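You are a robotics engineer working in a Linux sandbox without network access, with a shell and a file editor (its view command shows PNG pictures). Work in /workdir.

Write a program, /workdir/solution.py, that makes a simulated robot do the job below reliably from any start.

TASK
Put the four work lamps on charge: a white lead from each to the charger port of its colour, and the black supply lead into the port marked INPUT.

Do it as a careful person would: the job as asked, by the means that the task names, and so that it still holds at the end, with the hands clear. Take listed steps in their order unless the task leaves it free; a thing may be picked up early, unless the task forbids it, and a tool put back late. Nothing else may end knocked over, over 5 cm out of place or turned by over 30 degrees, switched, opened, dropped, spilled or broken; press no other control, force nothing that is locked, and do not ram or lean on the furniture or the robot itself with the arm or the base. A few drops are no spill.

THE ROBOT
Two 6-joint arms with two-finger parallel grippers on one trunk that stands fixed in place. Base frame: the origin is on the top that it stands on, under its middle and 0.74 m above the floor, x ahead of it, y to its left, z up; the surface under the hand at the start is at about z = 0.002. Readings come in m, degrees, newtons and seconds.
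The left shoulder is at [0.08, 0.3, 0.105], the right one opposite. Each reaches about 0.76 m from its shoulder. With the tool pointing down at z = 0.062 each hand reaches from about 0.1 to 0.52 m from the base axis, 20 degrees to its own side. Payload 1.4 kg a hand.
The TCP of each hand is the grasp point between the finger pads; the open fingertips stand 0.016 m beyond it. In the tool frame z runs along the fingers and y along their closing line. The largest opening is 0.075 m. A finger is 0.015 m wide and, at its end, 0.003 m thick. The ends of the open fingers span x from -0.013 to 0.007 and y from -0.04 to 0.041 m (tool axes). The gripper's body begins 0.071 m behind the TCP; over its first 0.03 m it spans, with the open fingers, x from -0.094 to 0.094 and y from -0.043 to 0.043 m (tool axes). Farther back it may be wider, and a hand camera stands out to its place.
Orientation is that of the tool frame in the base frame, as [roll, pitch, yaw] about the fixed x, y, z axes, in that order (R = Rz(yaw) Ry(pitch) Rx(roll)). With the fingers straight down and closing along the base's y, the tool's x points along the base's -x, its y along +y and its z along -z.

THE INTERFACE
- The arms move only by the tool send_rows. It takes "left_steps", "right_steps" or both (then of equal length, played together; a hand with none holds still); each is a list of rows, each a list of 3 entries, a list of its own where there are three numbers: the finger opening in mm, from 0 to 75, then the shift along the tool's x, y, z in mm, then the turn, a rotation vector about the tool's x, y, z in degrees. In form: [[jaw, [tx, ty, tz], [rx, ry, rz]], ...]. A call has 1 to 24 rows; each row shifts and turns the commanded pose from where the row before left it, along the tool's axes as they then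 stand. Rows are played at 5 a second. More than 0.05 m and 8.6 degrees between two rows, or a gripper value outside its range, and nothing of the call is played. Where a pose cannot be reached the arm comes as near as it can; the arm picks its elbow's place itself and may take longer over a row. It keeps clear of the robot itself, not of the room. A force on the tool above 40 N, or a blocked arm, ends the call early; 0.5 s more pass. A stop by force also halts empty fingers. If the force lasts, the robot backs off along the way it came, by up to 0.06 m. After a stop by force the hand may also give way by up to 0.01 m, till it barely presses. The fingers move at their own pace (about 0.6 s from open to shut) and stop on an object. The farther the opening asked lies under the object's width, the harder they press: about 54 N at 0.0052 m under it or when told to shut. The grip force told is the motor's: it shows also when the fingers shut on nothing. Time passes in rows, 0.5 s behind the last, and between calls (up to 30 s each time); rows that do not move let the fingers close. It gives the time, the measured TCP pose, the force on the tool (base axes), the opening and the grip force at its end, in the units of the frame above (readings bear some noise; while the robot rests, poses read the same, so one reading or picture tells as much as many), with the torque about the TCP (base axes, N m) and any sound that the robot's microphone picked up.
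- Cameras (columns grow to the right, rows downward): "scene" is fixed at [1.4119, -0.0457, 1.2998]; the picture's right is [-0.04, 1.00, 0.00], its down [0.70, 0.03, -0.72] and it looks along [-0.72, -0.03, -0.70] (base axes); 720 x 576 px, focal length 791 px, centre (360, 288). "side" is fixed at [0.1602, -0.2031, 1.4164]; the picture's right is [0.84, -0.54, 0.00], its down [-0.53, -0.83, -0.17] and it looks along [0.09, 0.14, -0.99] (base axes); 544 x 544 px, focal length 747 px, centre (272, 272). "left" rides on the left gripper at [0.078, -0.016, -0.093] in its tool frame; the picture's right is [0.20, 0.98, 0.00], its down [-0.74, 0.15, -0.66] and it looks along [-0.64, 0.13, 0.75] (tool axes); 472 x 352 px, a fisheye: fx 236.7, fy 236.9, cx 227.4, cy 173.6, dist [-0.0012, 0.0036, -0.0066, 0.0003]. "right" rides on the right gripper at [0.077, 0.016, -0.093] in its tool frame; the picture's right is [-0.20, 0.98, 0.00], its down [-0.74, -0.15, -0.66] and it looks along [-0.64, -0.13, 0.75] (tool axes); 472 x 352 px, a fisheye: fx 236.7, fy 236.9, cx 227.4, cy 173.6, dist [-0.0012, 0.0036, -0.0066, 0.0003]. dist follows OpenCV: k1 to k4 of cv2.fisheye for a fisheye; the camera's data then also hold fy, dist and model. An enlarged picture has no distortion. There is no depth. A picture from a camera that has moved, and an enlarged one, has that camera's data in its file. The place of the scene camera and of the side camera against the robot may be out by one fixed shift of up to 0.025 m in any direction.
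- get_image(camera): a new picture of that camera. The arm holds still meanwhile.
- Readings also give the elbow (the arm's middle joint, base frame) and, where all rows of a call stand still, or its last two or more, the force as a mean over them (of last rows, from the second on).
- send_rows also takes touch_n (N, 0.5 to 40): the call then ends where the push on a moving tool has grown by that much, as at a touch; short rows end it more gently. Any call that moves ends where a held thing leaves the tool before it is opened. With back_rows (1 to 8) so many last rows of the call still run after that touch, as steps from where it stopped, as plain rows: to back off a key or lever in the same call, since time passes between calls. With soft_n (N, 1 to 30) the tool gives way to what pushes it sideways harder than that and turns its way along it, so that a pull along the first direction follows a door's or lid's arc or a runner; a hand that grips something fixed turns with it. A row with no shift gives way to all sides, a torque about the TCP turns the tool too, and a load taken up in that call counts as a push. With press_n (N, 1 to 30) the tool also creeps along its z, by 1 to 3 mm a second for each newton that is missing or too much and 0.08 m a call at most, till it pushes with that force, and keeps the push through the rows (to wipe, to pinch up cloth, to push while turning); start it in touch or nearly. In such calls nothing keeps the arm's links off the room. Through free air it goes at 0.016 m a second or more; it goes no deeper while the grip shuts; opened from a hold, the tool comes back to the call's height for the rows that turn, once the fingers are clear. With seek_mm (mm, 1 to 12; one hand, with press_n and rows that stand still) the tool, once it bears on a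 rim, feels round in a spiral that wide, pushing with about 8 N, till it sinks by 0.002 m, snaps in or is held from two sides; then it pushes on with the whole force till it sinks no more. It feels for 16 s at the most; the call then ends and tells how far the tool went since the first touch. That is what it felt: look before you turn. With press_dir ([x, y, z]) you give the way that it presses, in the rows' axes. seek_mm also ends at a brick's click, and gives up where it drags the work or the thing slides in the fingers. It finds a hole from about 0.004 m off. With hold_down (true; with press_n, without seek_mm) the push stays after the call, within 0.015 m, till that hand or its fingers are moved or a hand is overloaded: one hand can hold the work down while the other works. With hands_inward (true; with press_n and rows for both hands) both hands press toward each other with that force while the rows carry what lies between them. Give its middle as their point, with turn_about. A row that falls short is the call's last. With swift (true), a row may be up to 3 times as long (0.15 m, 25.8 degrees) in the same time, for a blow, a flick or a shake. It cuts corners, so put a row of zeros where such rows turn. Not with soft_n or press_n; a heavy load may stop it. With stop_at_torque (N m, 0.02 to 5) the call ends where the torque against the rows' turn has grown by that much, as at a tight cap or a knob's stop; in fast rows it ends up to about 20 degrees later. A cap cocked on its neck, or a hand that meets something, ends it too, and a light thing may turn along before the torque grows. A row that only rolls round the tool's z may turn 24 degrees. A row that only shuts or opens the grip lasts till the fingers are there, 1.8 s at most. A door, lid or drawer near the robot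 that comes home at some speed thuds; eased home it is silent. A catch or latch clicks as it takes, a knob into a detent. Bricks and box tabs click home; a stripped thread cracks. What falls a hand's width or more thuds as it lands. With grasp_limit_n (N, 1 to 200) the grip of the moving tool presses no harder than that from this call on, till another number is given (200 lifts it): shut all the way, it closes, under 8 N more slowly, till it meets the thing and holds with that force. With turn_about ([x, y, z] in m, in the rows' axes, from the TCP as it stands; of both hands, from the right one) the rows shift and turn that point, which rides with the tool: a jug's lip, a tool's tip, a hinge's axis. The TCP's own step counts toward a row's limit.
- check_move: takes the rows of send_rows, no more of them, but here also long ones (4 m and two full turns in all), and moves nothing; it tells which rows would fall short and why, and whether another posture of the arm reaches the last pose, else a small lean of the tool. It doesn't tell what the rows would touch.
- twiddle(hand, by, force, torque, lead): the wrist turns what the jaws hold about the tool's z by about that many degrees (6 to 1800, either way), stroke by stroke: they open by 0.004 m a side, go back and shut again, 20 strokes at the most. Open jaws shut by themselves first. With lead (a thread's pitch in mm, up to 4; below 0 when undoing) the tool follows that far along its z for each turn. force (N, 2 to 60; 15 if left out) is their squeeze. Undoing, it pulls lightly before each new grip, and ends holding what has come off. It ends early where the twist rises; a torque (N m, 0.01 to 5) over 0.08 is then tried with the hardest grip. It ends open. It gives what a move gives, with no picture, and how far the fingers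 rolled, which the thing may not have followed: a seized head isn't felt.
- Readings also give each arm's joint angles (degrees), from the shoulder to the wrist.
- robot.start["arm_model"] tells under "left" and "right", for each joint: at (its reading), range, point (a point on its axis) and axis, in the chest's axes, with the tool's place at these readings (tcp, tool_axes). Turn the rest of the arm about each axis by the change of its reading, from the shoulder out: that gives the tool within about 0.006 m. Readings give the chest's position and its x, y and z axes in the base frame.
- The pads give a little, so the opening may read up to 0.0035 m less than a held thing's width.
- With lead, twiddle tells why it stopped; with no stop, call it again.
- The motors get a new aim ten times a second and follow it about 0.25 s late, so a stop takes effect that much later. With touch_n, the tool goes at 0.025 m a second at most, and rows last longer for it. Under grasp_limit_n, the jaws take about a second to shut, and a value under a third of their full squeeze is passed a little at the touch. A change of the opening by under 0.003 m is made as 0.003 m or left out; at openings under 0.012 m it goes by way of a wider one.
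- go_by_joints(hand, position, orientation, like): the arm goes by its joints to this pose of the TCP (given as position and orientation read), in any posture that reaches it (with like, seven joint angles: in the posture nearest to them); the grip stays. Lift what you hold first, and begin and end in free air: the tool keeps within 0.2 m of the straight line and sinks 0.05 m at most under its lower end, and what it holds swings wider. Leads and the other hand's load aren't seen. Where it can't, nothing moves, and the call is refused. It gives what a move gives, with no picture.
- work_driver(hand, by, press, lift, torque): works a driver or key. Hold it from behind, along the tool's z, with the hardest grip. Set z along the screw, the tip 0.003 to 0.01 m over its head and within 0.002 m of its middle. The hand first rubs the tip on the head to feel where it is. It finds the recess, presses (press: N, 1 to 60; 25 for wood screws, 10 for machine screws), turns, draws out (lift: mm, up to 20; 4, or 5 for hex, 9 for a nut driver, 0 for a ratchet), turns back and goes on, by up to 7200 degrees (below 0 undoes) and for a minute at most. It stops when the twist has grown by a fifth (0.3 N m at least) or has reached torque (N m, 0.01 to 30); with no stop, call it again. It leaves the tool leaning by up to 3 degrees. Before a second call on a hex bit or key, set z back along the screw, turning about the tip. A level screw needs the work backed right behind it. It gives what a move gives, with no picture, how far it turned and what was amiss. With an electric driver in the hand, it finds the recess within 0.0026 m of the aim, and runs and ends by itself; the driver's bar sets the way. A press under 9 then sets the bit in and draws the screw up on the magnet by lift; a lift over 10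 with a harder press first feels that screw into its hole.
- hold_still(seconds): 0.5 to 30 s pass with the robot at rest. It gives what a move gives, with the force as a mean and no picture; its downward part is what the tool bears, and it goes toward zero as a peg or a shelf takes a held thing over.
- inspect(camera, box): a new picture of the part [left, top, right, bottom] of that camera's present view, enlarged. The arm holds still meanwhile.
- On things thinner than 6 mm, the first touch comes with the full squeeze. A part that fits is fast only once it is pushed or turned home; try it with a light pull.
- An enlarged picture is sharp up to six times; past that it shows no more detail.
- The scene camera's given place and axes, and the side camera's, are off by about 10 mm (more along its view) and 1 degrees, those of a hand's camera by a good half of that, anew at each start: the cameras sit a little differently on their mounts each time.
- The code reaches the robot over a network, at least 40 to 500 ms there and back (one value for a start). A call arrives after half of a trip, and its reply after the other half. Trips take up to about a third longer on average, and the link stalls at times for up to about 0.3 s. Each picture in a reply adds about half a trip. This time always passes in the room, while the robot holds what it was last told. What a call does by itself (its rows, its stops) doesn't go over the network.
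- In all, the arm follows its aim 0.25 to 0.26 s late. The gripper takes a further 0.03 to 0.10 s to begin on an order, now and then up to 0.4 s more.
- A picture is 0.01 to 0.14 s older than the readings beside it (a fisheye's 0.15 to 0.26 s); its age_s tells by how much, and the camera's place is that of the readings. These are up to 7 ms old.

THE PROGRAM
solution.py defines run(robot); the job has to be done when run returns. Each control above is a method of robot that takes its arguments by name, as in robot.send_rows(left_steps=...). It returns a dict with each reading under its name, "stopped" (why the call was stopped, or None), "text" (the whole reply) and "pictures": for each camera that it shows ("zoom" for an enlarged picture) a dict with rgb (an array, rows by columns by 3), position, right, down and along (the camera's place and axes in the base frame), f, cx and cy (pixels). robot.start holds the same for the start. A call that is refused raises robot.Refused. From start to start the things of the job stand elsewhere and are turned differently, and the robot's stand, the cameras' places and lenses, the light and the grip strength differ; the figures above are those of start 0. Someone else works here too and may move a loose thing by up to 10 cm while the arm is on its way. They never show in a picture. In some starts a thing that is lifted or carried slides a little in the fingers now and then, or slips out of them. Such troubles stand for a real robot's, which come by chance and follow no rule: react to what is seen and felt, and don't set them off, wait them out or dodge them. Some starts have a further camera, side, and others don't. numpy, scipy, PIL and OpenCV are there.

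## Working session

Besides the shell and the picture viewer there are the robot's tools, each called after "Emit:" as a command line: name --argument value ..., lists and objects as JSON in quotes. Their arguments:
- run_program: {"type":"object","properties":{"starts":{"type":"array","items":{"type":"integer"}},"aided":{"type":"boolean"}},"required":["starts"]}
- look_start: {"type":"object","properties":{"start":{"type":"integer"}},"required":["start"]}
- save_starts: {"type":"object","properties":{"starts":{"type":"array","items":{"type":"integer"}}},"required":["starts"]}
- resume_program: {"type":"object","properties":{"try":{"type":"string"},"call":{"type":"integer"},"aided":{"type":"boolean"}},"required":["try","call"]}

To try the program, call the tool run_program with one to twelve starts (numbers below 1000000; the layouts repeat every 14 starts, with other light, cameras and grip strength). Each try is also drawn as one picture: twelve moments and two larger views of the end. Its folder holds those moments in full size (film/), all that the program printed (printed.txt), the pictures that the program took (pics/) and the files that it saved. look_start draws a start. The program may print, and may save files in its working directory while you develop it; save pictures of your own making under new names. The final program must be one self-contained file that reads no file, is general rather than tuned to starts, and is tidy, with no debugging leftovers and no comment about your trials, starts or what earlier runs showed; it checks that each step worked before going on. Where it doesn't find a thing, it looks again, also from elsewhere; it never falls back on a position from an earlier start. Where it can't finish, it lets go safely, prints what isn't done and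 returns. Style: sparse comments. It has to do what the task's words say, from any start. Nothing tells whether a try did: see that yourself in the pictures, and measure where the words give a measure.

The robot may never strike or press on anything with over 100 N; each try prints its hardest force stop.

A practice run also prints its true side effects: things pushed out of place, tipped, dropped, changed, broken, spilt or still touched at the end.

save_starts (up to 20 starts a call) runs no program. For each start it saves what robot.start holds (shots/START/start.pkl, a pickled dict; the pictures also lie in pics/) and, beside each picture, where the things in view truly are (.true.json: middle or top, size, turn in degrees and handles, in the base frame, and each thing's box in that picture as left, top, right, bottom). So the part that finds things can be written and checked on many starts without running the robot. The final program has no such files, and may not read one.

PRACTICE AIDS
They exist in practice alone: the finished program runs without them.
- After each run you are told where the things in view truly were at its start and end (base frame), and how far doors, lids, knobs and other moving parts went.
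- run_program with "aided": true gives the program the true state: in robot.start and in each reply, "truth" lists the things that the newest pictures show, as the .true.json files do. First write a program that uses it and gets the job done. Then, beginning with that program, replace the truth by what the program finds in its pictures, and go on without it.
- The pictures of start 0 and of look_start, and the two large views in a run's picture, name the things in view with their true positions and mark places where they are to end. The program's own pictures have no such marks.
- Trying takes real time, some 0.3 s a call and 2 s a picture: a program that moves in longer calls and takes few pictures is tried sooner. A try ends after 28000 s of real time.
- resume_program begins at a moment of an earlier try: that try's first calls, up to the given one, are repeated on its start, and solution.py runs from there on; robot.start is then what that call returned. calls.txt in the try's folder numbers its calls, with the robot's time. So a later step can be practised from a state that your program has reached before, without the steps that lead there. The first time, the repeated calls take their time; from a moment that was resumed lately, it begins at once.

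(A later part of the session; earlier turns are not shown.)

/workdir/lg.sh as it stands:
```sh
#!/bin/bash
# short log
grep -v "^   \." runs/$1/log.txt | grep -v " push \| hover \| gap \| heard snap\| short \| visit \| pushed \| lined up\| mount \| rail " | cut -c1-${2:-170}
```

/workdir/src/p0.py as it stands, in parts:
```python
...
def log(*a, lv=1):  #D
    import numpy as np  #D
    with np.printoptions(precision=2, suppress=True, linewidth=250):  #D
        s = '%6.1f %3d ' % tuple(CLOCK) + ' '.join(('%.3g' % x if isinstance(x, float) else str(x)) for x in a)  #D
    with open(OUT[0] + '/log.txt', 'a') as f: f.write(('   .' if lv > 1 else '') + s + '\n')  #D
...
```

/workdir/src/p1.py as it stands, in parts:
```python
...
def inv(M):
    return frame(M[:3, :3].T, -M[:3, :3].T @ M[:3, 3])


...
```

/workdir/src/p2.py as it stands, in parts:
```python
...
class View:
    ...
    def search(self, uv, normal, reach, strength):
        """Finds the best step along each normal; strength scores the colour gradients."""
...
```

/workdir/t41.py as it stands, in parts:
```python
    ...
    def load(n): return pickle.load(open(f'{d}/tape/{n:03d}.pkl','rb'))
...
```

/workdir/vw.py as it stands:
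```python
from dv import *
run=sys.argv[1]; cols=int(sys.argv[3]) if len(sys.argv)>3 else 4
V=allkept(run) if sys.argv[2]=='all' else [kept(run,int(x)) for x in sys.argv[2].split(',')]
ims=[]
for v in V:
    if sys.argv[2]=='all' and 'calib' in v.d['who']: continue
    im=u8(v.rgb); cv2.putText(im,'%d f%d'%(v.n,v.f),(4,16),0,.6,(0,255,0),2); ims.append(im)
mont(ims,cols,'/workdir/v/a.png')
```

View /workdir/runs/025_start32/film.png

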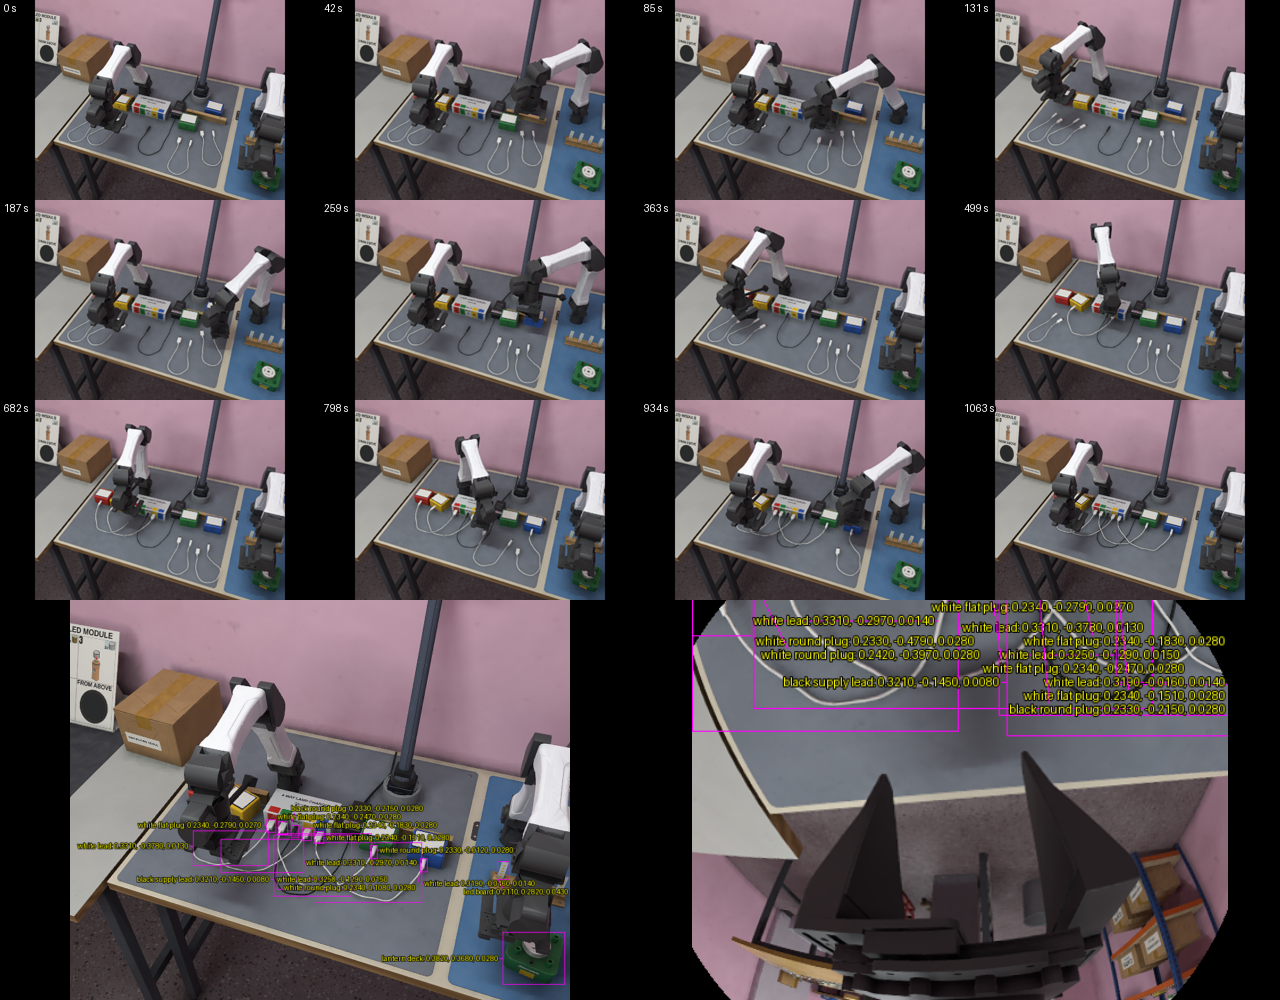

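```bash
cd /workdir && grep -v " pic " runs/025_start32/log.txt | awk '{t=($1=="."?$2:$1)} t+0>=400 && t+0<=452' | cut -c1-230; python - <<'EOF'
import pickle,numpy as np
for n in range(238,258):
    name,g,r=pickle.load(open('/workdir/runs/025_start32/tape/%03d.pkl'%n,'rb'))
    if name=='inspect': continue
    rows=g.get('right_steps')
    print(n,name,r.get('right_position'),r.get('right_orientation'),r.get('right_joint angles'), None if rows is None else (len(rows),np.round(np.sum([x[1] for x in rows],0)),np.round(np.sum([x[2] for x in rows],0))), r.get('text','')[:200] if name=='check_move' else r.get('stopped'))
EOF
```

```text
   . 401.5 217 move right [ 237.09 -373.5    38.97] err [ 5.21 -0.3   1.02] [ 0.12 -0.42 -0.08 -0.97 -0.25  0.22] [-0.64 -1.93  1.53  0.58  0.03 -0.61]
   . 401.5 218 tip [ 0.2   1.71 -0.01  0.68 -0.13  0.19] F [-0.6 -0.1  0.5] site [ 185.08 -373.73   54.49] [ 0.12  0.51 -0.31]
   . 403.8 220 tip [ 0.25  0.31  2.35  2.11 -0.15  0.17] F [-0.4 -0.6 -0.5] site [ 182.07 -373.03   54.64] [-0.05  0.9  -2.71]
 403.8 220 push 5 [0. 0. 0.] [ 2.11 -0.15  0.17] [-0.4 -0.6 -0.5]
   . 405.9 222 tip [ 0.5   0.07  1.65  2.69 -0.17  0.28] F [ 5.8 -0.3 -2.1] site [ 180.85 -373.91   55.2 ] [-0.24  1.09 -3.  ]
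 405.9 222 push 8 [0. 0. 0.] [ 2.69 -0.17  0.28] [ 5.8 -0.3 -2.1]
   . 408.4 225 tip [ 0.4  -0.12  0.81  3.64 -0.15  0.28] F [ 8.6  1.4 -2.6] site [ 179.82 -374.7    55.4 ] [-0.36  1.24 -3.04]
 408.4 225 push 11 [0. 0. 0.] [ 3.64 -0.15  0.28] [ 8.6  1.4 -2.6]
 408.4 226 short right hand would fall short: row 2 (row 2: the arm would meet the robot's body; short by 0.004 m and 1.0 degrees; no clear posture reaches the last pose from here; it does with the tool turned by [1.0, 15.0, 0.0] 
   . 411.1 229 tip [ 0.28 -0.08  0.63  3.81 -0.14  0.29] F [10.3  1.2 -2.5] site [ 179.25 -375.08   55.61] [-0.38  1.38 -3.06]
 411.1 229 push 12 [0. 0. 0.] [ 3.81 -0.14  0.29] [10.3  1.2 -2.5]
   . 414.0 232 tip [-17.86   0.84   0.17   5.4    0.11   0.28] F [11.9  1.9 -1.3] site [ 177.59 -377.32   54.93] [-0.89  3.01 -2.88]
 414.0 232 push 16 [-0.33  0.    0.  ] [5.4  0.11 0.28] [11.9  1.9 -1.3]
 414.0 233 short right hand would fall short: row 4 (row 4: the arm would meet the robot's body; short by 0.003 m and 1.0 degrees; no clear posture reaches the last pose from here; it does with the tool turned by [10.0, 10.0, -5.0
 414.0 234 short right hand would fall short: row 4 (row 4: the arm would meet the robot's body; short by 0.003 m and 1.0 degrees; no clear posture reaches the last pose from here; it does with the tool turned by [1.0, 15.0, 0.0] 
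   . 417.6 237 tip [-4.05  1.61  0.09  5.06 -1.35  0.18] F [15.8 -2.9  1.8] site [ 179.16 -375.41   56.86] [-3.04  4.57 -2.9 ]
 417.6 237 push 12 [0. 0. 0.] [ 5.06 -1.35  0.18] [15.8 -2.9  1.8]
 417.6 238 short right hand would fall short: row 1, 2, 3, 4 (row 1: the arm would meet the robot's body; short by 0.003 m and 4.0 degrees; no clear posture reaches the last pose from here; it does with the tool turned by [16.0, 1
 417.6 239 short right hand would fall short: row 1, 2, 3, 4 (row 1: the arm would meet the robot's body; short by 0.002 m and 4.0 degrees; no clear posture reaches the last pose from here; it does with the tool turned by [-4.0, 2
 417.6 240 short right hand would fall short: row 1, 2, 3, 4 (row 1: the arm would meet the robot's body; short by 0.001 m and 4.0 degrees; no clear posture reaches the last pose from here; it does with the tool turned by [9.0, 9.
 417.6 241 short right hand would fall short: row 1, 2, 3, 4 (row 1: the arm would meet the robot's body; short by 0.002 m and 4.0 degrees; no clear posture reaches the last pose from here; it does with the tool turned by [-1.0, 1
 417.6 242 short right hand would fall short: row 1, 2, 3, 4 (row 1: the arm would meet the robot's body; short by 0.003 m and 4.0 degrees; no clear posture reaches the last pose from here; it does with the tool turned by [-1.0, 1
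 421.2 243 STOPPED right None ["ar as the arm canrow 1 (row 1: the arm would meet the robot's body; short by 0.005 m and 4.0 degrees)"] [13.9 -3.8  1.2] 0.0085
   . 421.2 244 tip [-1.6   0.65  0.16  5.57 -1.05  0.61] F [13.9 -3.8  1.2] site [ 179.73 -374.92   56.28] [-2.52  3.88 -2.89]
 421.2 244 push 8 [0.33 0.   0.  ] [ 5.57 -1.05  0.61] [13.9 -3.8  1.2]
 421.2 245 short right hand would fall short: row 6, 7 (row 6: the arm would meet the robot's body; short by 0.006 m and 3.0 degrees; no clear posture reaches the last pose from here)
 421.2 246 short right hand would fall short: row 4 (row 4: the arm would meet the robot's body; short by 0.005 m and 1.0 degrees; no clear posture reaches the last pose from here; it does with the tool turned by [-8.0, 9.0, 9.0] 
 424.8 248 heard snap
   . 424.8 249 tip [-16.76   1.55  -0.84   9.39   0.07   0.2 ] F [17.6  4.2  2. ] site [ 175.11 -377.53   54.01] [-0.98  3.52 -3.  ]
 424.8 249 push 12 [0. 0. 0.] [9.39 0.07 0.2 ] [17.6  4.2  2. ]
   . 431.6 252 move right [ 223.1  -387.5    58.69] err [ -1.1 -10.2 -10. ] [-11.03  13.97  -3.76   6.96 -11.59 -11.72] [-0.   -2.42 -3.48  5.91  0.    0.  ]
 433.3 253 STOPPED right None ['ar as the arm canrow 2 (row 2: joint 4 at its end (1 is at the shoulder); short by 0.006 m and 6.0 degrees)'] [11.5  4.1 15.5] 0.0733
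 433.3 253 TROUBLE serve a move was cut short serve/confirm/check/visit/travel/rise/move
 434.6 254 STOPPED right None ['ar as the arm canrow 2 (row 2: joint 4 at its end (1 is at the shoulder); short by 0.003 m and 6.0 degrees)'] [11.5  2.7 24.1] 0.0723
 435.8 256 REFUSED go_by_joints it found no way there; nothing moved
 435.8 256 SERVE yellow port
 435.8 257 REFUSED go_by_joints it found no way there; nothing moved
   . 440.2 258 move right [ 220.11 -377.53  100.  ] err [ -1.51   1.33 -26.51] [-2.81  1.13  5.1  -5.   -5.   -7.45] [ 39.92 -38.52   8.82 -19.05  49.15  29.57]
   . 440.2 259 trim right [ 3.87  7.72 -0.  ] -8.38
 440.2 259 visit yellow (186 -383 54, -17)
   . 442.5 260 move right [ 218.6 -376.2   82. ] err [ -2.8   -6.9  -21.38] [-2.55  1.16  4.02 -4.27 -1.74 -7.24] [-0.   -0.55 -3.26  3.81 -0.   -0.  ]
   . 446.5 262 move right [ 344.7  -315.59   82.  ] err [-1.8   1.79 -3.08] [ 0.35 -0.11  0.83 -0.48  0.09  0.24] [ 19.91  16.87 -20.21  -3.74   9.4   62.96]
 446.5 263 refind flat (316 -297 6, 146) -> (310 -296 3, 148) 0.895
   . 449.9 264 move right [ 324.86 -304.87   33.93] err [-0.16  1.67 -2.21] [ 0.43  0.61 -0.1   0.05  0.21  0.44] [  1.7   -1.68  12.31 -10.75   0.19   0.01]
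 449.9 265 hover [-0.77  6.2   0.71 12.07 -1.67 30.96] 0.856 0.977
238 check_move None None None (5, array([19., -9., -2.]), array([23.,  7.,  0.])) right hand would fall short: row 1, 2, 3, 4 (row 1: the arm would meet the robot's body; short by 0.003 m and 4.0 degrees; no clear posture reaches the last pose from here; it does with the tool turne
239 check_move None None None (5, array([ 9., -9., -2.]), array([23.,  5.,  0.])) right hand would fall short: row 1, 2, 3, 4 (row 1: the arm would meet the robot's body; short by 0.002 m and 4.0 degrees; no clear posture reaches the last pose from here; it does with the tool turne
240 check_move None None None (5, array([-0., -9., -2.]), array([24.,  3.,  1.])) right hand would fall short: row 1, 2, 3, 4 (row 1: the arm would meet the robot's body; short by 0.001 m and 4.0 degrees; no clear posture reaches the last pose from here; it does with the tool turne
241 check_move None None None (5, array([-10.,  -9.,  -2.]), array([24.,  0.,  1.])) right hand would fall short: row 1, 2, 3, 4 (row 1: the arm would meet the robot's body; short by 0.002 m and 4.0 degrees; no clear posture reaches the last pose from here; it does with the tool turne
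242 check_move None None None (5, array([-20.,  -9.,  -2.]), array([24., -2.,  2.])) right hand would fall short: row 1, 2, 3, 4 (row 1: the arm would meet the robot's body; short by 0.003 m and 4.0 degrees; no clear posture reaches the last pose from here; it does with the tool turne
243 send_rows [0.2313, -0.3774, 0.0397] [-177.5, -0.8, 177.3] [-18.3, -5.8, 0.0, 130.2, 55.7, 92.6, -15.7] (6, array([-35.,  -8.,  -2.]), array([24., -6.,  3.])) None
245 check_move None None None (7, array([59., 11., -3.]), array([-22.,  13.,  -4.])) right hand would fall short: row 6, 7 (row 6: the arm would meet the robot's body; short by 0.006 m and 3.0 degrees; no clear posture reaches the last pose from here)
246 check_move None None None (4, array([49., 10., -4.]), array([-22.,  10.,  -4.])) right hand would fall short: row 4 (row 4: the arm would meet the robot's body; short by 0.005 m and 1.0 degrees; no clear posture reaches the last pose from here; it does with the tool turned by [-8.
247 check_move None None None (4, array([39.,  9., -3.]), array([-22.,   8.,  -3.])) every row is in reach
248 send_rows [0.2225, -0.384, 0.0375] [165.8, 0.4, 176.1] [-32.3, -1.2, 0.0, 127.4, 60.3, 77.4, -29.1] (5, array([34.,  9., -3.]), array([-22.,   7.,  -3.])) None
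250 send_rows [0.2242, -0.3883, 0.0349] [147.9, 2.8, 170.2] [-44.3, 8.5, 0.0, 123.1, 65.9, 62.6, -39.7] (5, array([-80., -20.,   1.]), array([-16., -23.,  -1.])) None
251 send_rows [0.2231, -0.3875, 0.0346] [147.6, 2.4, 170.3] [-44.4, 8.8, 0.0, 123.1, 66.2, 62.5, -39.8] (2, array([0., 0., 0.]), array([0., 0., 0.])) None
252 send_rows [0.222, -0.3977, 0.0496] [129.4, 2.5, 162.1] [-55.4, 20.3, 0.0, 115.9, 79.1, 51.0, -51.5] (9, array([ -2.,   7., -20.]), array([-18.,  -4.,   5.])) None
253 send_rows [0.2286, -0.3915, 0.0793] [120.0, -1.1, 155.2] [-58.2, 22.7, 0.0, 113.1, 88.3, 44.1, -52.3] (7, array([ -2.,   8., -23.]), array([-18.,  -6.,   6.])) None
254 send_rows [0.2318, -0.3943, 0.0801] [117.6, -3.7, 150.5] [-60.1, 24.1, 0.0, 113.4, 88.3, 41.6, -49.9] (3, array([-4.,  2.,  9.]), array([-9., -4.,  7.])) None
255 send_rows [0.2319, -0.3944, 0.0801] [117.6, -3.8, 150.4] [-60.1, 24.1, 0.0, 113.4, 88.3, 41.6, -49.8] (2, array([0., 0., 0.]), array([0., 0., 0.])) None
256 go_by_joints None None None None None
257 go_by_joints None None None None None
```

```bash
cd /workdir && cat > t42.py <<'EOF'
import pickle,glob,re,sys,numpy as np
from scipy.spatial.transform import Rotation as R
def pose(r,s):
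    M=np.eye(4); M[:3,:3]=R.from_euler('xyz',r[s+'_orientation'],degrees=True).as_matrix(); M[:3,3]=r[s+'_position']; return M
def step(row):
    M=np.eye(4); M[:3,:3]=R.from_rotvec(np.radians(row[2])).as_matrix(); M[:3,3]=np.array(row[1])/1000; return M
for run in sys.argv[1:]:
    cmd={}; ev={'left':None,'right':None}; last={}
    for f in sorted(glob.glob(f'runs/{run}/tape/*.pkl'),key=lambda f:int(f.split('/')[-1][:-4])):
        name,g,r=pickle.load(open(f,'rb')); n=f[-7:-4]
        if name=='start':
            for s in ev: cmd[s]=pose(r,s)
        if name=='go_by_joints':
            s=g['hand']
            D=np.linalg.inv(cmd[s])@last[s]
            if ev[s] or np.random.rand()<0.15: print(run,n,'resid mm',np.round((last[s][:3,3]-cmd[s][:3,3])*1000),'deg',np.round(np.degrees(R.from_matrix(D[:3,:3]).as_rotvec()),1),ev[s])
            if 'refused' not in r:
                ev[s]=None; M=np.eye(4); M[:3,:3]=R.from_euler('xyz',g['orientation'],degrees=True).as_matrix(); M[:3,3]=g['position']; cmd[s]=M
        if name=='send_rows':
            s='left' if 'left_steps' in g else 'right'; rows=g[s+'_steps']
            m=re.search(r'out of reach.*?row (\d+)(.*)',r['text'])
            if m: 
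                ev[s]=(ev[s] or '')+' [%s/%d %s]'%(m[1],len(rows),m[2][-38:]); rows=rows[:int(m[1])]
                if '-v' in sys.argv[0:1] or n=='243': print(r['text'][:600])
            for row in rows: cmd[s]=cmd[s]@step(row)
            if r['stopped']: cmd[s]=pose(r,s)
            last[s]=pose(r,s)
EOF
python t42.py 025_start29 025_start32 025_start36 025_start41 022_start38 2>&1 | cut -c1-330
```

```text
025_start29 320 resid mm [-10.   4.   0.] deg [ 4.2  2.5 -2. ]  [3/5 ody; short by 0.013 m and 6.0 degrees)]
t: 421.2
left_position: [0.3986, 0.2959, 0.1186]
left_orientation: [-179.5, -0.1, -179.6]
left_ft_force: [0.3, 0.7, 0.8]
left_torque: [-0.01, -0.03, -0.02]
left_finger_gap: 0.075
left_grip_force: 0.1
left_joint angles: [0.3, 24.9, 0.0, 75.6, 79.6, 89.5, 0.7]
left_elbow: [0.1912, 0.2991, 0.3441]
right_position: [0.2313, -0.3774, 0.0397]
right_orientation: [-177.5, -0.8, 177.3]
right_ft_force: [13.9, -3.8, 1.2]
right_torque: [0.11, -0.03, 0.05]
right_finger_gap: 0.0085
right_grip_force: 60.2
right_joint angles: [-18.3, -5.8, 0.0, 130.2, 55.7, 92.6, -15.7]
right_elbow: [0.0539, -0.298, 0.3679]
ri
025_start32 256 resid mm [30. -3. 22.] deg [ 4.4 -6.3 -5.2]  [1/6 ody; short by 0.005 m and 4.0 degrees)] [2/7 er); short by 0.006 m and 6.0 degrees)] [2/3 er); short by 0.003 m and 6.0 degrees)]
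025_start32 257 resid mm [30. -3. 22.] deg [ 4.4 -6.3 -5.2]  [1/6 ody; short by 0.005 m and 4.0 degrees)] [2/7 er); short by 0.006 m and 6.0 degrees)] [2/3 er); short by 0.003 m and 6.0 degrees)]
025_start32 261 resid mm [22. -5. -5.] deg [ 9.4 -4.6 -7.7]  [1/6 ody; short by 0.005 m and 4.0 degrees)] [2/7 er); short by 0.006 m and 6.0 degrees)] [2/3 er); short by 0.003 m and 6.0 degrees)]
025_start32 511 resid mm [1. 3. 0.] deg [ 0.2 -0.2 -0.5] None
025_start36 175 resid mm [-7.  4.  1.] deg [ 2.8  1.8 -1.5]  [3/5 ody; short by 0.009 m and 4.0 degrees)]
025_start36 438 resid mm [ 1. -1. -1.] deg [-0.  -0.  -0.1] None
025_start41 246 resid mm [-9.  5. -0.] deg [6.6 4.4 0.3]  [3/5 ody; short by 0.006 m and 3.0 degrees)] [1/5 ody; short by 0.008 m and 3.0 degrees)] [3/5 ody; short by 0.016 m and 8.0 degrees)]
025_start41 535 resid mm [-4. -2. -1.] deg [0.1 0.9 0.1] None
022_start38 548 resid mm [10.  1. -5.] deg [ 0.2 -2.7  0.1]  [5/8 ody; short by 0.015 m and 4.0 degrees)] [1/4 er); short by 0.007 m and 0.0 degrees)] [1/4 er); short by 0.023 m and 1.0 degrees)] [1/4 er); short by 0.023 m and 1.0 degrees)] [1/4 er); short by 0.021 m and 2.0 degrees)] [1/4 er); short by 0.019 m and 2.0 degrees)]
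022_start38 614 resid mm [-1.  3.  0.] deg [ 1.4 -0.7 -0.5] None
```

```bash
cd /workdir && for x in "29 445 475" "41 335 385" "36 250 272"; do set -- $x; echo == $1; grep -v "^   \." runs/025_start$1/log.txt | awk -v a=$2 -v b=$3 '$1+0>=a && $1+0<=b' | sed 's/right hand would fall short: //; s/the arm would meet the robot.s body/BODY/; s/; no clear.*//' | cut -c1-130; done
```

```text
== 29
 448.0 288 lined up [-0.8  -0.35 -0.25]
 452.6 292 push 5 [0. 0. 0.] [ 2.71 -0.16  0.12] [-0.3 -0.9 -0.8]
 454.5 294 push 5 [0. 0. 0.] [ 2.77 -0.17  0.14] [4.8 0.8 0.2]
 456.4 296 push 8 [0. 0. 0.] [ 3.43 -0.14  0.18] [ 6.4  2.4 -2.3]
 458.7 299 push 11 [0. 0. 0.] [ 4.58 -0.14  0.16] [10.3  1.  -2. ]
 460.9 302 push 14 [0. 0. 0.] [ 5.34 -0.16  0.17] [15.2  2.4 -0.4]
 460.9 303 short row 2, 3, 4 (row 2: BODY; short by 0.006 m and 7.0 degrees
 460.9 304 short row 2, 3 (row 2: BODY; short by 0.004 m and 7.0 degrees
 460.9 305 short row 2, 3, 4 (row 2: BODY; short by 0.003 m and 6.0 degrees
 460.9 306 short row 2, 3, 4 (row 2: BODY; short by 0.004 m and 5.0 degrees
 460.9 307 short row 2, 3, 4 (row 2: BODY; short by 0.005 m and 5.0 degrees
 460.9 308 short row 2, 3, 4 (row 2: BODY; short by 0.005 m and 3.0 degrees
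 464.6 309 STOPPED right None ["ar as the arm canrow 3 (row 3: BODY; short by 0.013 m and 6.0 degrees)"] [7.8 1.  0.8] 0.0085
 464.6 310 push 8 [-0.33  0.    0.  ] [ 6.74 -0.03  0.18] [7.8 1.  0.8]
 464.6 311 short row 5, 6, 7 (row 5: BODY; short by 0.007 m and 3.0 degrees
 464.6 312 short row 6, 7 (row 6: BODY; short by 0.007 m and 3.0 degrees
 467.8 314 heard snap
 467.8 315 push 14 [0. 0. 0.] [ 9.39 -0.22 -0.05] [14.7 -2.  -0.2]
== 41
 342.3 190 lined up [-2.64  0.12  0.16]
 347.2 194 push 5 [0. 0. 0.] [ 1.98 -0.09  0.16] [-0.3 -0.9 -1.4]
 349.5 196 push 8 [0. 0. 0.] [ 2.83 -0.1   0.15] [ 6.9  0.  -3.2]
 351.9 199 push 11 [0. 0. 0.] [ 3.59 -0.13  0.19] [10.  -1.7 -4.1]
 354.3 202 push 14 [0. 0. 0.] [ 4.37 -0.13  0.21] [15.7  2.1 -2.8]
 354.3 203 short row 2, 3, 4 (row 2: BODY; short by 0.007 m and 7.0 degrees
 354.3 204 short row 2, 3 (row 2: BODY; short by 0.005 m and 7.0 degrees
 354.3 205 short row 2, 3, 4 (row 2: BODY; short by 0.004 m and 7.0 degrees
 354.3 206 short row 2, 3, 4 (row 2: BODY; short by 0.005 m and 6.0 degrees
 354.3 207 short row 2, 3, 4 (row 2: BODY; short by 0.006 m and 5.0 degrees
 354.3 208 short row 3, 4 (row 3: BODY; short by 0.012 m and 7.0 degrees
 358.4 209 STOPPED right None ["ar as the arm canrow 3 (row 3: BODY; short by 0.006 m and 3.0 degrees)"] [ 6.1  2.  -1.3] 0.0085
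 358.4 210 push 8 [-0.33  0.    0.  ] [5.07 0.09 0.15] [ 6.1  2.  -1.3]
 358.4 211 short row 1, 2, 3, 4, 5, 6, 7 (row 1: BODY; short by 0.004 m and 1.0 degrees
 358.4 212 short row 4 (row 4: BODY; short by 0.005 m and 1.0 degrees
 361.1 214 STOPPED right None ["ar as the arm canrow 1 (row 1: BODY; short by 0.008 m and 3.0 degrees)"] [11.4 -1.7 -2.5] 0.0085
 361.1 215 push 14 [0. 0. 0.] [5.14 0.04 0.19] [11.4 -1.7 -2.5]
 363.9 218 push 17 [0.33 0.   0.  ] [ 5.72 -0.14  0.29] [ 7.5 -1.3 -3.1]
 363.9 219 short row 3, 4 (row 3: BODY; short by 0.003 m and 5.0 degrees
 363.9 220 short row 4 (row 4: BODY; short by 0.005 m and 1.0 degrees
 367.4 223 push 14 [0. 0. 0.] [6.38 0.1  0.32] [ 9.4  2.1 -2.6]
 367.4 224 short row 2, 3, 4 (row 2: BODY; short by 0.004 m and 7.0 degrees
 367.4 225 short row 2, 3, 4 (row 2: BODY; short by 0.005 m and 7.0 degrees
 367.4 226 short row 3 (row 3: BODY; short by 0.009 m and 8.0 degrees
 367.4 227 short row 3, 4 (row 3: BODY; short by 0.012 m and 8.0 degrees
 370.9 228 STOPPED right None ["ar as the arm canrow 3 (row 3: BODY; short by 0.016 m and 8.0 degrees)"] [ 5.1  0.9 -1.3] 0.0085
 370.9 229 push 8 [-0.33  0.    0.  ] [6.62 0.19 0.22] [ 5.1  0.9 -1.3]
 373.6 232 push 12 [0. 0. 0.] [7.08 0.03 0.11] [13.  -1.6  0.4]
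 376.6 234 heard snap
 376.6 235 push 16 [0.33 0.   0.  ] [ 7.8  -0.08  0.31] [10.1 -3.5 -2.3]
 379.5 238 push 16 [0. 0. 0.] [8.35 0.1  0.51] [14.9  3.4 -4.1]
 381.9 241 push 16 [0. 0. 0.] [8.45 0.17 0.42] [16.5  2.6 -2.8]
== 36
 251.8 145 lined up [-0.28  0.65 -0.22]
 256.0 149 push 5 [0. 0. 0.] [ 2.21 -0.05  0.2 ] [ 1.1 -1.  -1.5]
 257.9 151 push 8 [0. 0. 0.] [ 3.27 -0.07  0.23] [ 6.  -0.8 -2. ]
 260.0 154 push 11 [0. 0. 0.] [ 4.03 -0.07  0.22] [ 9.  -1.2 -2.3]
 262.0 157 push 14 [0. 0. 0.] [ 4.96 -0.07  0.25] [14.6  0.2 -1.9]
 262.0 158 short row 2, 3 (row 2: BODY; short by 0.004 m and 4.0 degrees
 262.0 159 short row 2, 3 (row 2: BODY; short by 0.002 m and 3.0 degrees
 262.0 160 short row 3 (row 3: BODY; short by 0.005 m and 7.0 degrees
 262.0 161 short row 3, 4 (row 3: BODY; short by 0.007 m and 7.0 degrees
 262.0 162 short row 3, 4 (row 3: BODY; short by 0.009 m and 7.0 degrees
 262.0 163 short row 3 (row 3: BODY; short by 0.01 m and 6.0 degrees
 265.3 164 STOPPED right None ["ar as the arm canrow 3 (row 3: BODY; short by 0.009 m and 4.0 degrees)"] [ 8.1  0.6 -2.1] 0.0087
 265.3 165 push 8 [-0.33  0.    0.  ] [6.11 0.13 0.23] [ 8.1  0.6 -2.1]
 265.3 166 short row 6, 7 (row 6: BODY; short by 0.011 m and 4.0 degrees
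 265.3 167 short row 6, 7 (row 6: BODY; short by 0.003 m and 2.0 degrees
 268.3 169 heard snap
 268.3 170 push 14 [0. 0. 0.] [ 9.34 -0.02  0.29] [15.4 -0.5 -2.4]
```

```bash
cd /workdir && ./lg.sh 025_start40 150 | awk '$1+0>=100' | grep -v "seated" | head -120
```

```text
 145.9  77 pair [62, 140, 135, 79]
 145.9  77 plug flat (344 -1 5, 179) 0.927 (345 53 6, 180)
 145.9  77 plug flat (324 164 5, 179) 0.927 (346 220 6, 178)
 145.9  77 plug flat (334 -204 5, 175) 0.917 (334 -261 6, 174)
 145.9  77 plug flat (345 -355 5, -170) 0.818 (351 -403 6, -171)
 145.9  77 plug round (334 -261 6, 174) 0.889 (334 -204 5, 175)
 145.9  77 plug round (346 220 6, 178) 0.855 (324 164 5, 179)
 145.9  77 plug round (351 -403 6, -171) 0.849 (345 -355 5, -170)
 145.9  77 plug round (345 53 6, 180) 0.832 (344 -1 5, 179)
 145.9  77 plug black (264 -96 6, -176) 0.805 
 145.9  77 SERVE INPUT
 154.5  80 refind black (264 -96 6, -176) -> (267 -94 8, -175) 0.717
 163.8  86 hold black [-0.02  1.38 -0.1   0.72 -0.05 -0.18] 0.954 8.7
 170.8  93 hold black [-0.01  1.16 -0.17  0.75 -0.05 -0.11] 0.816 8.7
 199.2 129 SERVE yellow lamp
 204.6 133 refind round (334 -261 6, 174) -> (331 -258 6, 175) 0.876
 214.1 139 hold round [ 0.1  -0.14 -0.04 -0.3  -0.04  0.49] 0.94 8.7
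 221.4 146 hold round [ 0.03 -0.31 -0.03 -0.34 -0.06  0.49] 0.855 8.7
 256.5 192 SERVE yellow port
 261.3 196 refind flat (334 -204 5, 175) -> (336 -206 6, 175) 0.969
 270.4 202 hold flat [-0.01 -0.2  -0.21  0.01 -0.08  0.34] 1 14.8
 278.2 209 hold flat [ 0.02 -0.52 -0.13  0.06 -0.06  0.42] 1 14.8
 342.7 294 SERVE green lamp
 352.2 299 refind round (345 53 6, 180) -> (347 44 5, 179) 0.904
 361.6 305 hold round [-0.14 -0.05  0.03 -0.    0.14  0.28] 0.89 8.7
 369.1 312 hold round [-0.32 -0.04 -0.07  0.05  0.11  0.46] 0.902 8.7
 392.6 340 SERVE green port
 401.4 345 refind flat (344 -1 5, 179) -> (342 -9 6, 173) 0.697
 410.9 351 hold flat [ 0.27 -0.11  0.57  0.19  0.32  0.28] 0.946 15.6
 419.4 358 hold flat [ 0.18 -0.28  1.49  0.35  0.67  0.33] 0.987 16
 419.4 358 TROUBLE serve a plug shifted in the fingers serve/insert/line_up
 426.7 364 lay [ 310.  -131.4] [ 310.  -161.4] 0.06
 437.6 371 SERVE green port
 449.2 377 refind flat (293 -161 7, 180) -> (267 -149 7, -146) 0.897
 459.8 383 hold flat [ 0.22  8.72  0.15 -6.04  0.04  0.07] 1 15.2
 462.5 385 lay [ 290.  -141.4] [ 290.  -151.4] 0.02
 470.9 391 refind flat (273 -151 7, 180) -> (276 -154 9, -157) 0.809
 481.7 397 hold flat [ 0.22 13.42  0.09 -0.9   0.05  0.06] 1 15.2
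 484.0 399 lay [ 290.  -151.4] [ 290.  -151.4] 0
 492.4 405 refind flat (273 -151 7, 180) -> (273 -156 9, -156) 0.824
 503.4 411 hold flat [-0.67 14.91 -0.26 -0.41 -0.03 -0.34] 1 15.2
 505.9 413 lay [ 290.  -151.4] [ 290.  -151.4] 0
 514.2 419 refind flat (273 -151 7, 180) -> (272 -153 9, -160) 0.865
 525.0 425 hold flat [-0.36 15.69  0.19 -0.22  0.07 -0.23] 1 15.2
 527.3 427 lay [ 290.  -151.4] [ 290.  -151.4] 0
 534.2 431 TROUBLE serve a plug could not be gripped well serve/fetch
 536.4 433 SERVE green port
 547.9 439 refind flat (273 -151 7, 180) -> (270 -154 8, -161) 0.821
 558.4 445 hold flat [-0.08 16.18  0.12 -2.12  0.12 -0.16] 0.986 15.2
 562.1 448 lay [ 290.  -151.4] [ 290.  -151.4] 0
 570.4 454 refind flat (273 -151 7, 180) -> (271 -153 9, -161) 0.857
 581.0 460 hold flat [-0.73 15.85  0.15  0.96  0.04 -0.18] 0.974 15.2
 583.4 462 lay [ 290.  -151.4] [ 290.  -151.4] 0
 591.7 468 refind flat (273 -151 7, 180) -> (271 -149 9, -162) 0.904
 602.1 474 hold flat [-0.43 16.25  0.01 -0.15 -0.01  0.18] 0.987 15.2
 605.7 477 lay [ 290.  -141.4] [ 290.  -151.4] 0.02
 614.1 483 refind flat (273 -151 7, 180) -> (271 -152 9, -164) 0.847
 624.8 489 hold flat [ 0.07 16.89  0.21 -0.66  0.2  -0.17] 0.918 15.2
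 626.9 491 lay [ 290.  -151.4] [ 290.  -151.4] 0
 633.6 495 TROUBLE serve a plug could not be gripped well serve/fetch
 635.8 497 SERVE blue lamp
 643.7 502 refind round (346 220 6, 178) -> (347 211 6, 178) 0.83
 653.3 508 hold round [-0.14 -0.02 -0.03 -1.1   0.13  0.29] 0.938 8.7
 660.6 515 hold round [-0.25  0.1   0.06 -1.1   0.1   0.38] 0.901 8.7
 690.4 552 SERVE blue port
 695.1 556 refind flat (324 164 5, 179) -> (340 159 5, 178) 0.965
 707.1 564 hold flat [-0.1  -0.28  0.07 -0.41  0.11  0.16] 1 14.8
 715.9 571 hold flat [-0.14 -0.6  -0.02 -0.35  0.09  0.26] 0.973 14.8
 777.9 642 SERVE red lamp
 784.8 646 refind flat (345 -355 5, -170) -> (347 -353 6, -171) 0.949
 797.3 654 lay [ 300.  -321.4] [ 300.  -321.4] 0
 806.4 660 refind round (351 -403 6, -171) -> (354 -406 6, -171) 0.889
 816.0 666 hold round [ 0.06  0.42 -0.23  0.13 -0.08  0.26] 0.964 8.7
 823.6 673 hold round [ 0.11  0.34 -0.13 -0.05 -0.01 -0.05] 0.881 8.7
 847.9 702 SERVE red port
 853.4 706 refind flat (273 -151 7, 180) -> (274 -152 7, -162) 0.869
 867.8 714 lay [ 300.  -121.4] [300.  -71.4] 0.472
 878.0 720 refind flat (283 -321 7, 180) -> (286 -322 5, -179) 0.951
 887.6 726 hold flat [ 0.03  0.82 -0.04 -0.86 -0.05  0.14] 1 14.8
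 895.3 733 hold flat [ 0.01  0.66 -0.01 -0.85 -0.01  0.1 ] 0.917 14.8
 917.9 760 SERVE green port
 930.5 766 refind flat (283 -71 7, 180) -> (284 -74 8, 166) 0.727
 941.0 772 hold flat [ 0.74 15.18 -0.98  2.62 -0.24  2.23] 0.825 15.2
 944.6 775 lay [300.  -81.4] [340.  -41.4] 0.116
 958.6 785 TROUBLE serve a plug is not where it lay serve/fetch/pick/refind
1011.2 802 pair []
1011.2 802 plug flat (325 -35 9, 167) 0.779 (219 95 29, -174)
1011.2 802 SERVE green port
1027.4 811 TROUBLE serve a plug is not where it lay serve/fetch/pick/refind
1081.8 828 pair []
1081.8 828 plug flat (325 -35 9, 167) 0.751 (219 95 29, -174)
1081.8 828 SERVE green port
1098.6 837 TROUBLE serve a plug is not where it lay serve/fetch/pick/refind
1139.9 874 END ['green port']
```

```bash
cd /workdir && grep " pic " runs/025_start40/log.txt | awk '$3>=343 && $3<=412 || $3>=764 && $3<=786 {print $3,$7}' | tr '\n' ' '; python vw.py 025_start40 345,347,351,358,377,379,383,391,393,397,766,781 4
```

```text
345 fetch/pick/refind 347 serve/fetch/pick 351 serve/fetch/hold_of 354 serve/insert/sight 356 line_up/tip/sight 358 insert/line_up/hold_of 364 attempt/put_down/lay 374 settle/visit/sight 377 fetch/pick/refind 379 serve/fetch/pick 383 serve/fetch/hold_of 385 serve/fetch/lay 391 fetch/pick/refind 393 serve/fetch/pick 397 serve/fetch/hold_of 399 serve/fetch/lay 405 fetch/pick/refind 407 serve/fetch/pick 411 serve/fetch/hold_of 766 fetch/pick/refind 768 serve/fetch/pick 772 serve/fetch/hold_of 775 serve/fetch/lay 781 fetch/pick/refind 783 fetch/pick/refind 785 fetch/pick/refind 
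```

View /workdir/v/a.png

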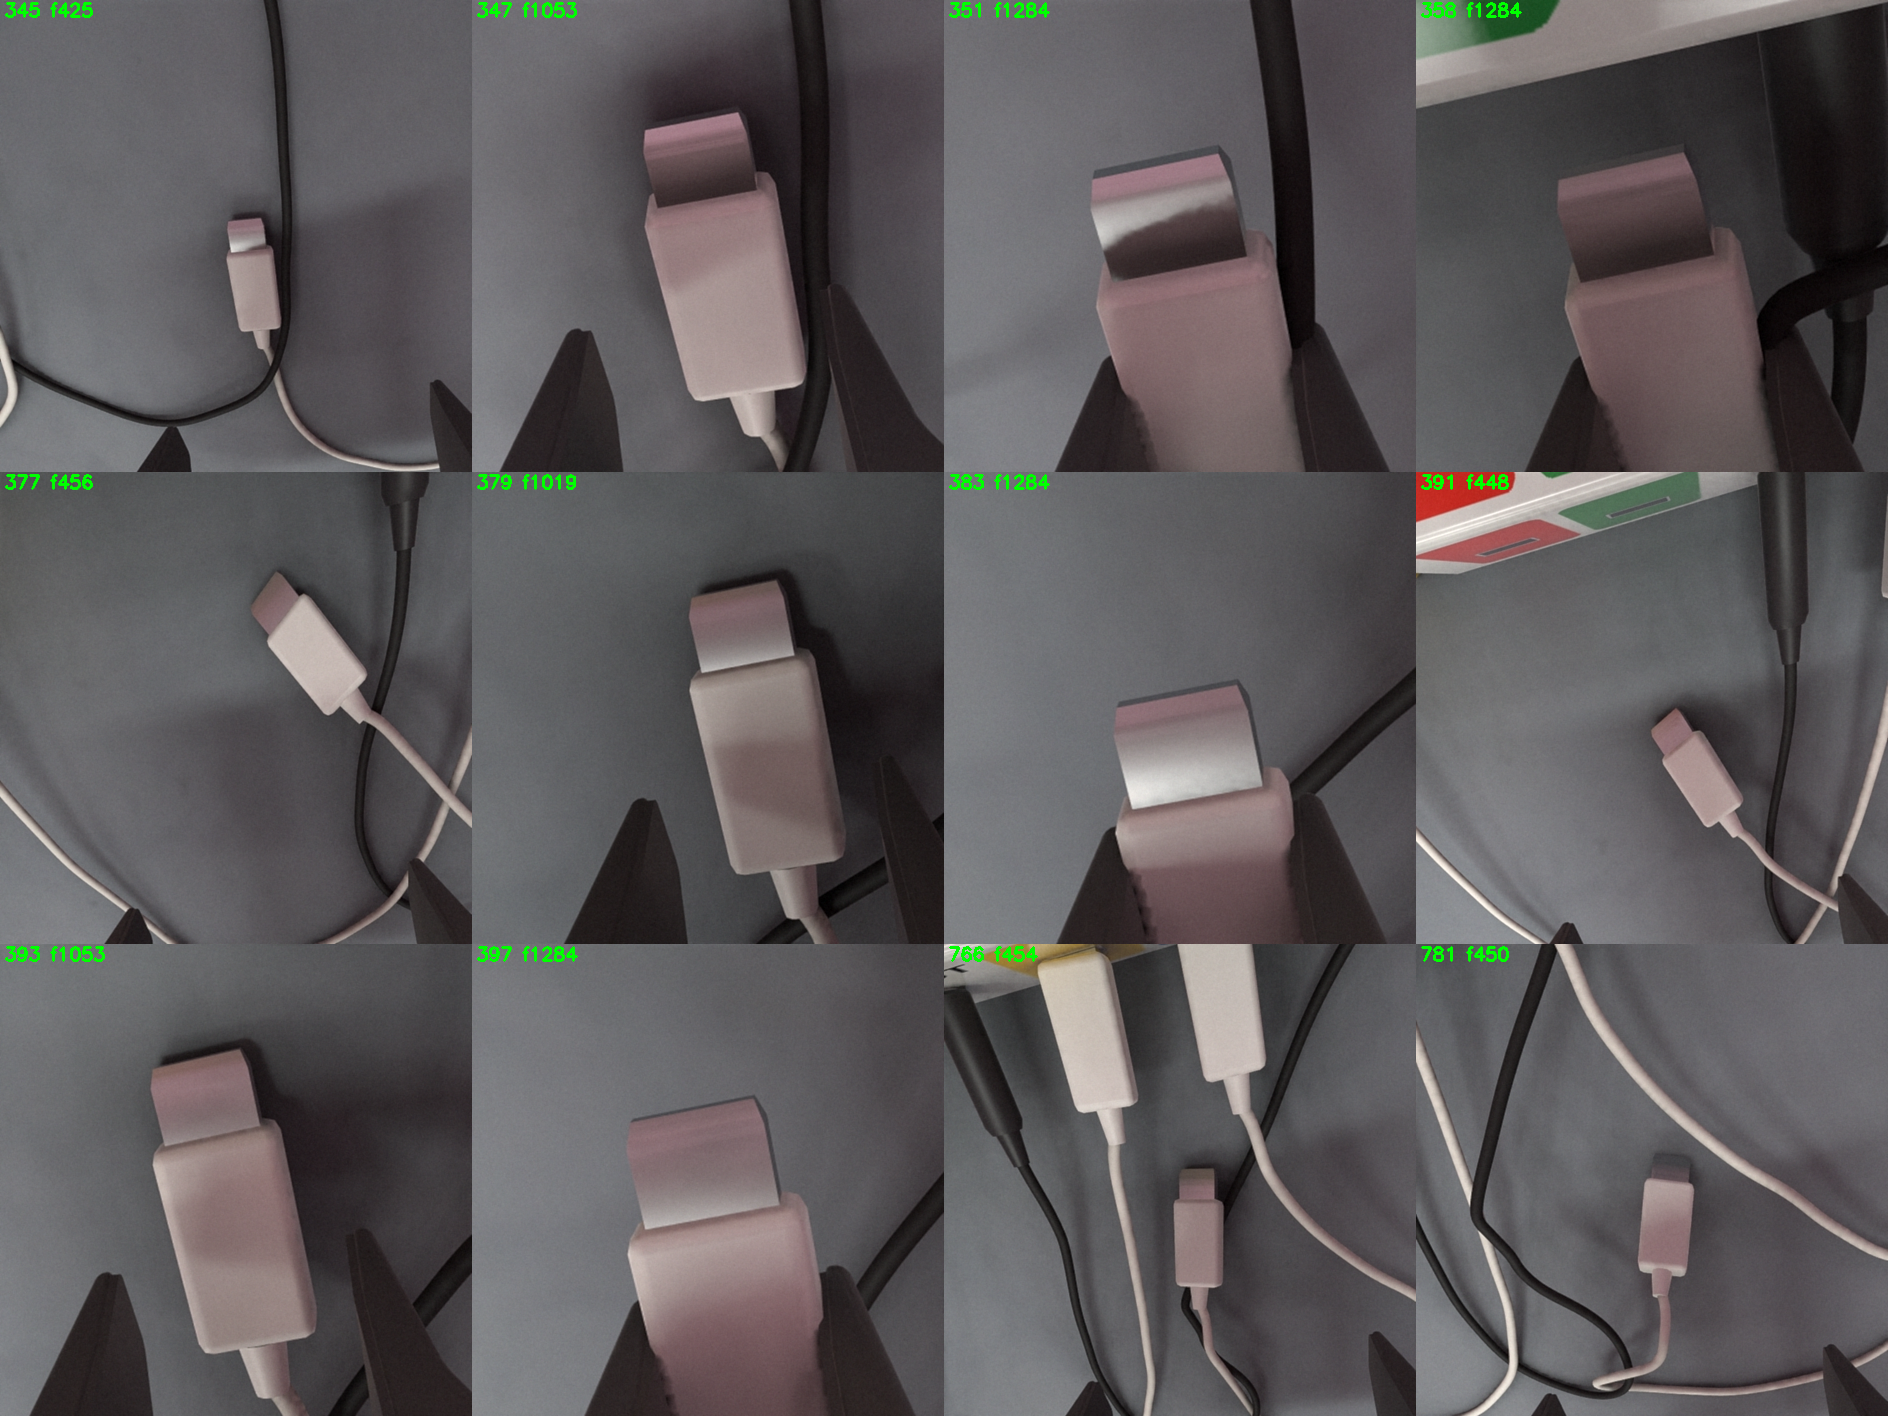

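```bash
cd /workdir && cat > t43.py <<'EOF'
import glob,re,sys,numpy as np,pickle
for f in sorted(sum((glob.glob(f'runs/{r}_start*/log.txt') for r in sys.argv[1:]),[])):
    out=[]; prev=None; lamps={}; gaps=[]
    for l in open(f):
        if l.startswith('   .'): continue
        n=l[7:11].strip()
        m=re.search(r'refind (\w+) \((.*?), (.*?)\) -> \((.*?), (.*?)\)',l)
        if m:
            a,b=np.array(m[2].split(),float),np.array(m[4].split(),float)
            if np.linalg.norm(a-b)>18: out.append('%s:moved %s %d'%(n,m[1],np.linalg.norm(a-b)))
            prev=None
        m=re.search(r' (?:visit|lamp) (\w+) \((.*?), ',l)
        if m:
            p=np.array(m[2].split(),float)
            if m[1] in lamps and np.linalg.norm(p[1]-lamps[m[1]][1])>15: out.append('%s:lamp %s %s->%s'%(n,m[1],lamps[m[1]][:2],p[:2]))
            lamps[m[1]]=p
        m=re.search(r'hold (\w+) \[(.*?)\] (\S+) (\S+)',l)
        if m:
            h=np.array(m[2].split(),float)
            if m[1]=='flat': gaps.append(m[4])
            if prev is not None and np.abs(h-prev).max()>1.5: out.append('%s:slid %s %s %s'%(n,m[1],np.round(h-prev,1),m[3]))
            prev=h
    print(f[5:-8],' '.join(gaps[::2]),'|','; '.join(out[:8]))
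EOF
python t43.py 021 022 025; python vw.py 025_start40 "$(grep ' pic ' runs/025_start40/log.txt | grep scan | awk '{print $3}' | sed -n 4,5p | tr '\n' ',')299" 3
```

```text
021_start2 15.1 15.1 15.1 15.1 | 89:lamp blue [ 86. 122.]->[199. 213.]; 449:slid flat [ 0.4 -2.2  0.3 -1.9 -0.   0.1] 0.534
021_start3 14.8 14.8 15.2 14.8 14.8 14.8 | 
022_start30 15.1 15.1 15.1 15.4 15.1 | 91:lamp blue [ 86. 122.]->[200. 212.]; 303:slid flat [-0.5  3.6  0.3  0.5  0.   0.2] 0.556
022_start32 15 15 15 15.2 15.2 15.2 15 15 | 721:slid flat [ 0.1  0.3  0.  -9.3  0.   1.7] 0.218; 738:slid flat [ 0.  -0.   0.   1.6 -0.  -0.8] 0.211; 772:slid flat [ 0.1 -0.1  0.2  2.5 -0.   0.2] 0.191; 807:slid flat [-0.2  0.3 -0.4 -2.5  0.   0.8] 0.228; 824:slid flat [ 0.1 -0.3  0.3 -1.5  0.  -0.7] 0.214; 893:slid flat [ 0.1 -0.7  0.2 -4.8 -0.2 -2.3] 0.25; 910:slid flat [-0.   0.2 -0.1  5.5  0.2  0.1] 0.224
022_start33 15 15 15.3 15 15.3 15 | 91:lamp blue [ 87. 142.]->[197. 204.]; 233:slid flat [ 0.5 -4.6 -0.5 -0.2  0.1 -0.8] 0.721; 259:slid flat [ 0.3 -7.8 -0.3 -0.2  0.1 -0.8] 0.569
022_start35 15 15 15 15 15 | 78:lamp blue [199. 118.]->[198. 199.]; 578:slid flat [ 0.3  4.6 -0.5  0.4  0.1  0.8] 0.789; 605:slid flat [-0.3 -4.6  0.6 -0.2 -0.1 -0.5] 0.986
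022_start37 15.2 15.5 15.2 15.2 14.9 | 123:lamp blue [ 58. 116.]->[193. 196.]; 276:slid flat [ 0.1  2.7  0.7  0.5 -0.2  0.9] 0.542; 664:slid flat [-0.1 -1.6  0.   0.  -0.  -0. ] 0.658
022_start38 15 15 15 15 15.4 15 15.4 15.4 15 15 | 431:slid flat [ 0.7 -5.8 -0.6 -0.  -0.  -0.3] 0.735; 770:slid flat [ 0.1  0.8 -0.2  4.6 -0.2 -2.2] 0.157; 787:slid flat [0.1 0.  0.5 0.5 0.2 1.5] 0.145; 874:slid flat [0.2 0.4 0.2 3.4 0.  0.5] 0.149; 891:slid flat [-0.2  0.  -0.3 -3.2 -0.   0.2] 0.146; 925:slid flat [ 0.1  0.2  0.2  1.6 -0.1 -1.2] 0.155
025_start28 15 15 15 15 15 | 93:lamp blue [ 93. 101.]->[200. 208.]
025_start29 15 15 15 15 15 15.1 | 589:slid flat [ 0.1  3.4 -0.2  0.4  0.1  0.5] 0.587
025_start32 15 15.2 15.2 15.2 | 125:lamp blue [88. 84.]->[198. 111.]; 462:moved round 32
025_start34 15.1 15.1 15 15 | 92:lamp blue [ 73. 111.]->[197. 213.]
025_start36 15.1 15.1 15.1 15.1 | 448:moved flat 24
025_start39 15 15 15.1 15 | 90:lamp blue [ 80. 135.]->[197. 196.]
025_start40 14.8 15.6 15.2 15.2 15.2 15.2 14.8 14.8 15.2 | 377:moved flat 28
025_start41 15.2 15.2 15.2 15 | 90:lamp blue [ 58. 125.]->[194. 200.]
```

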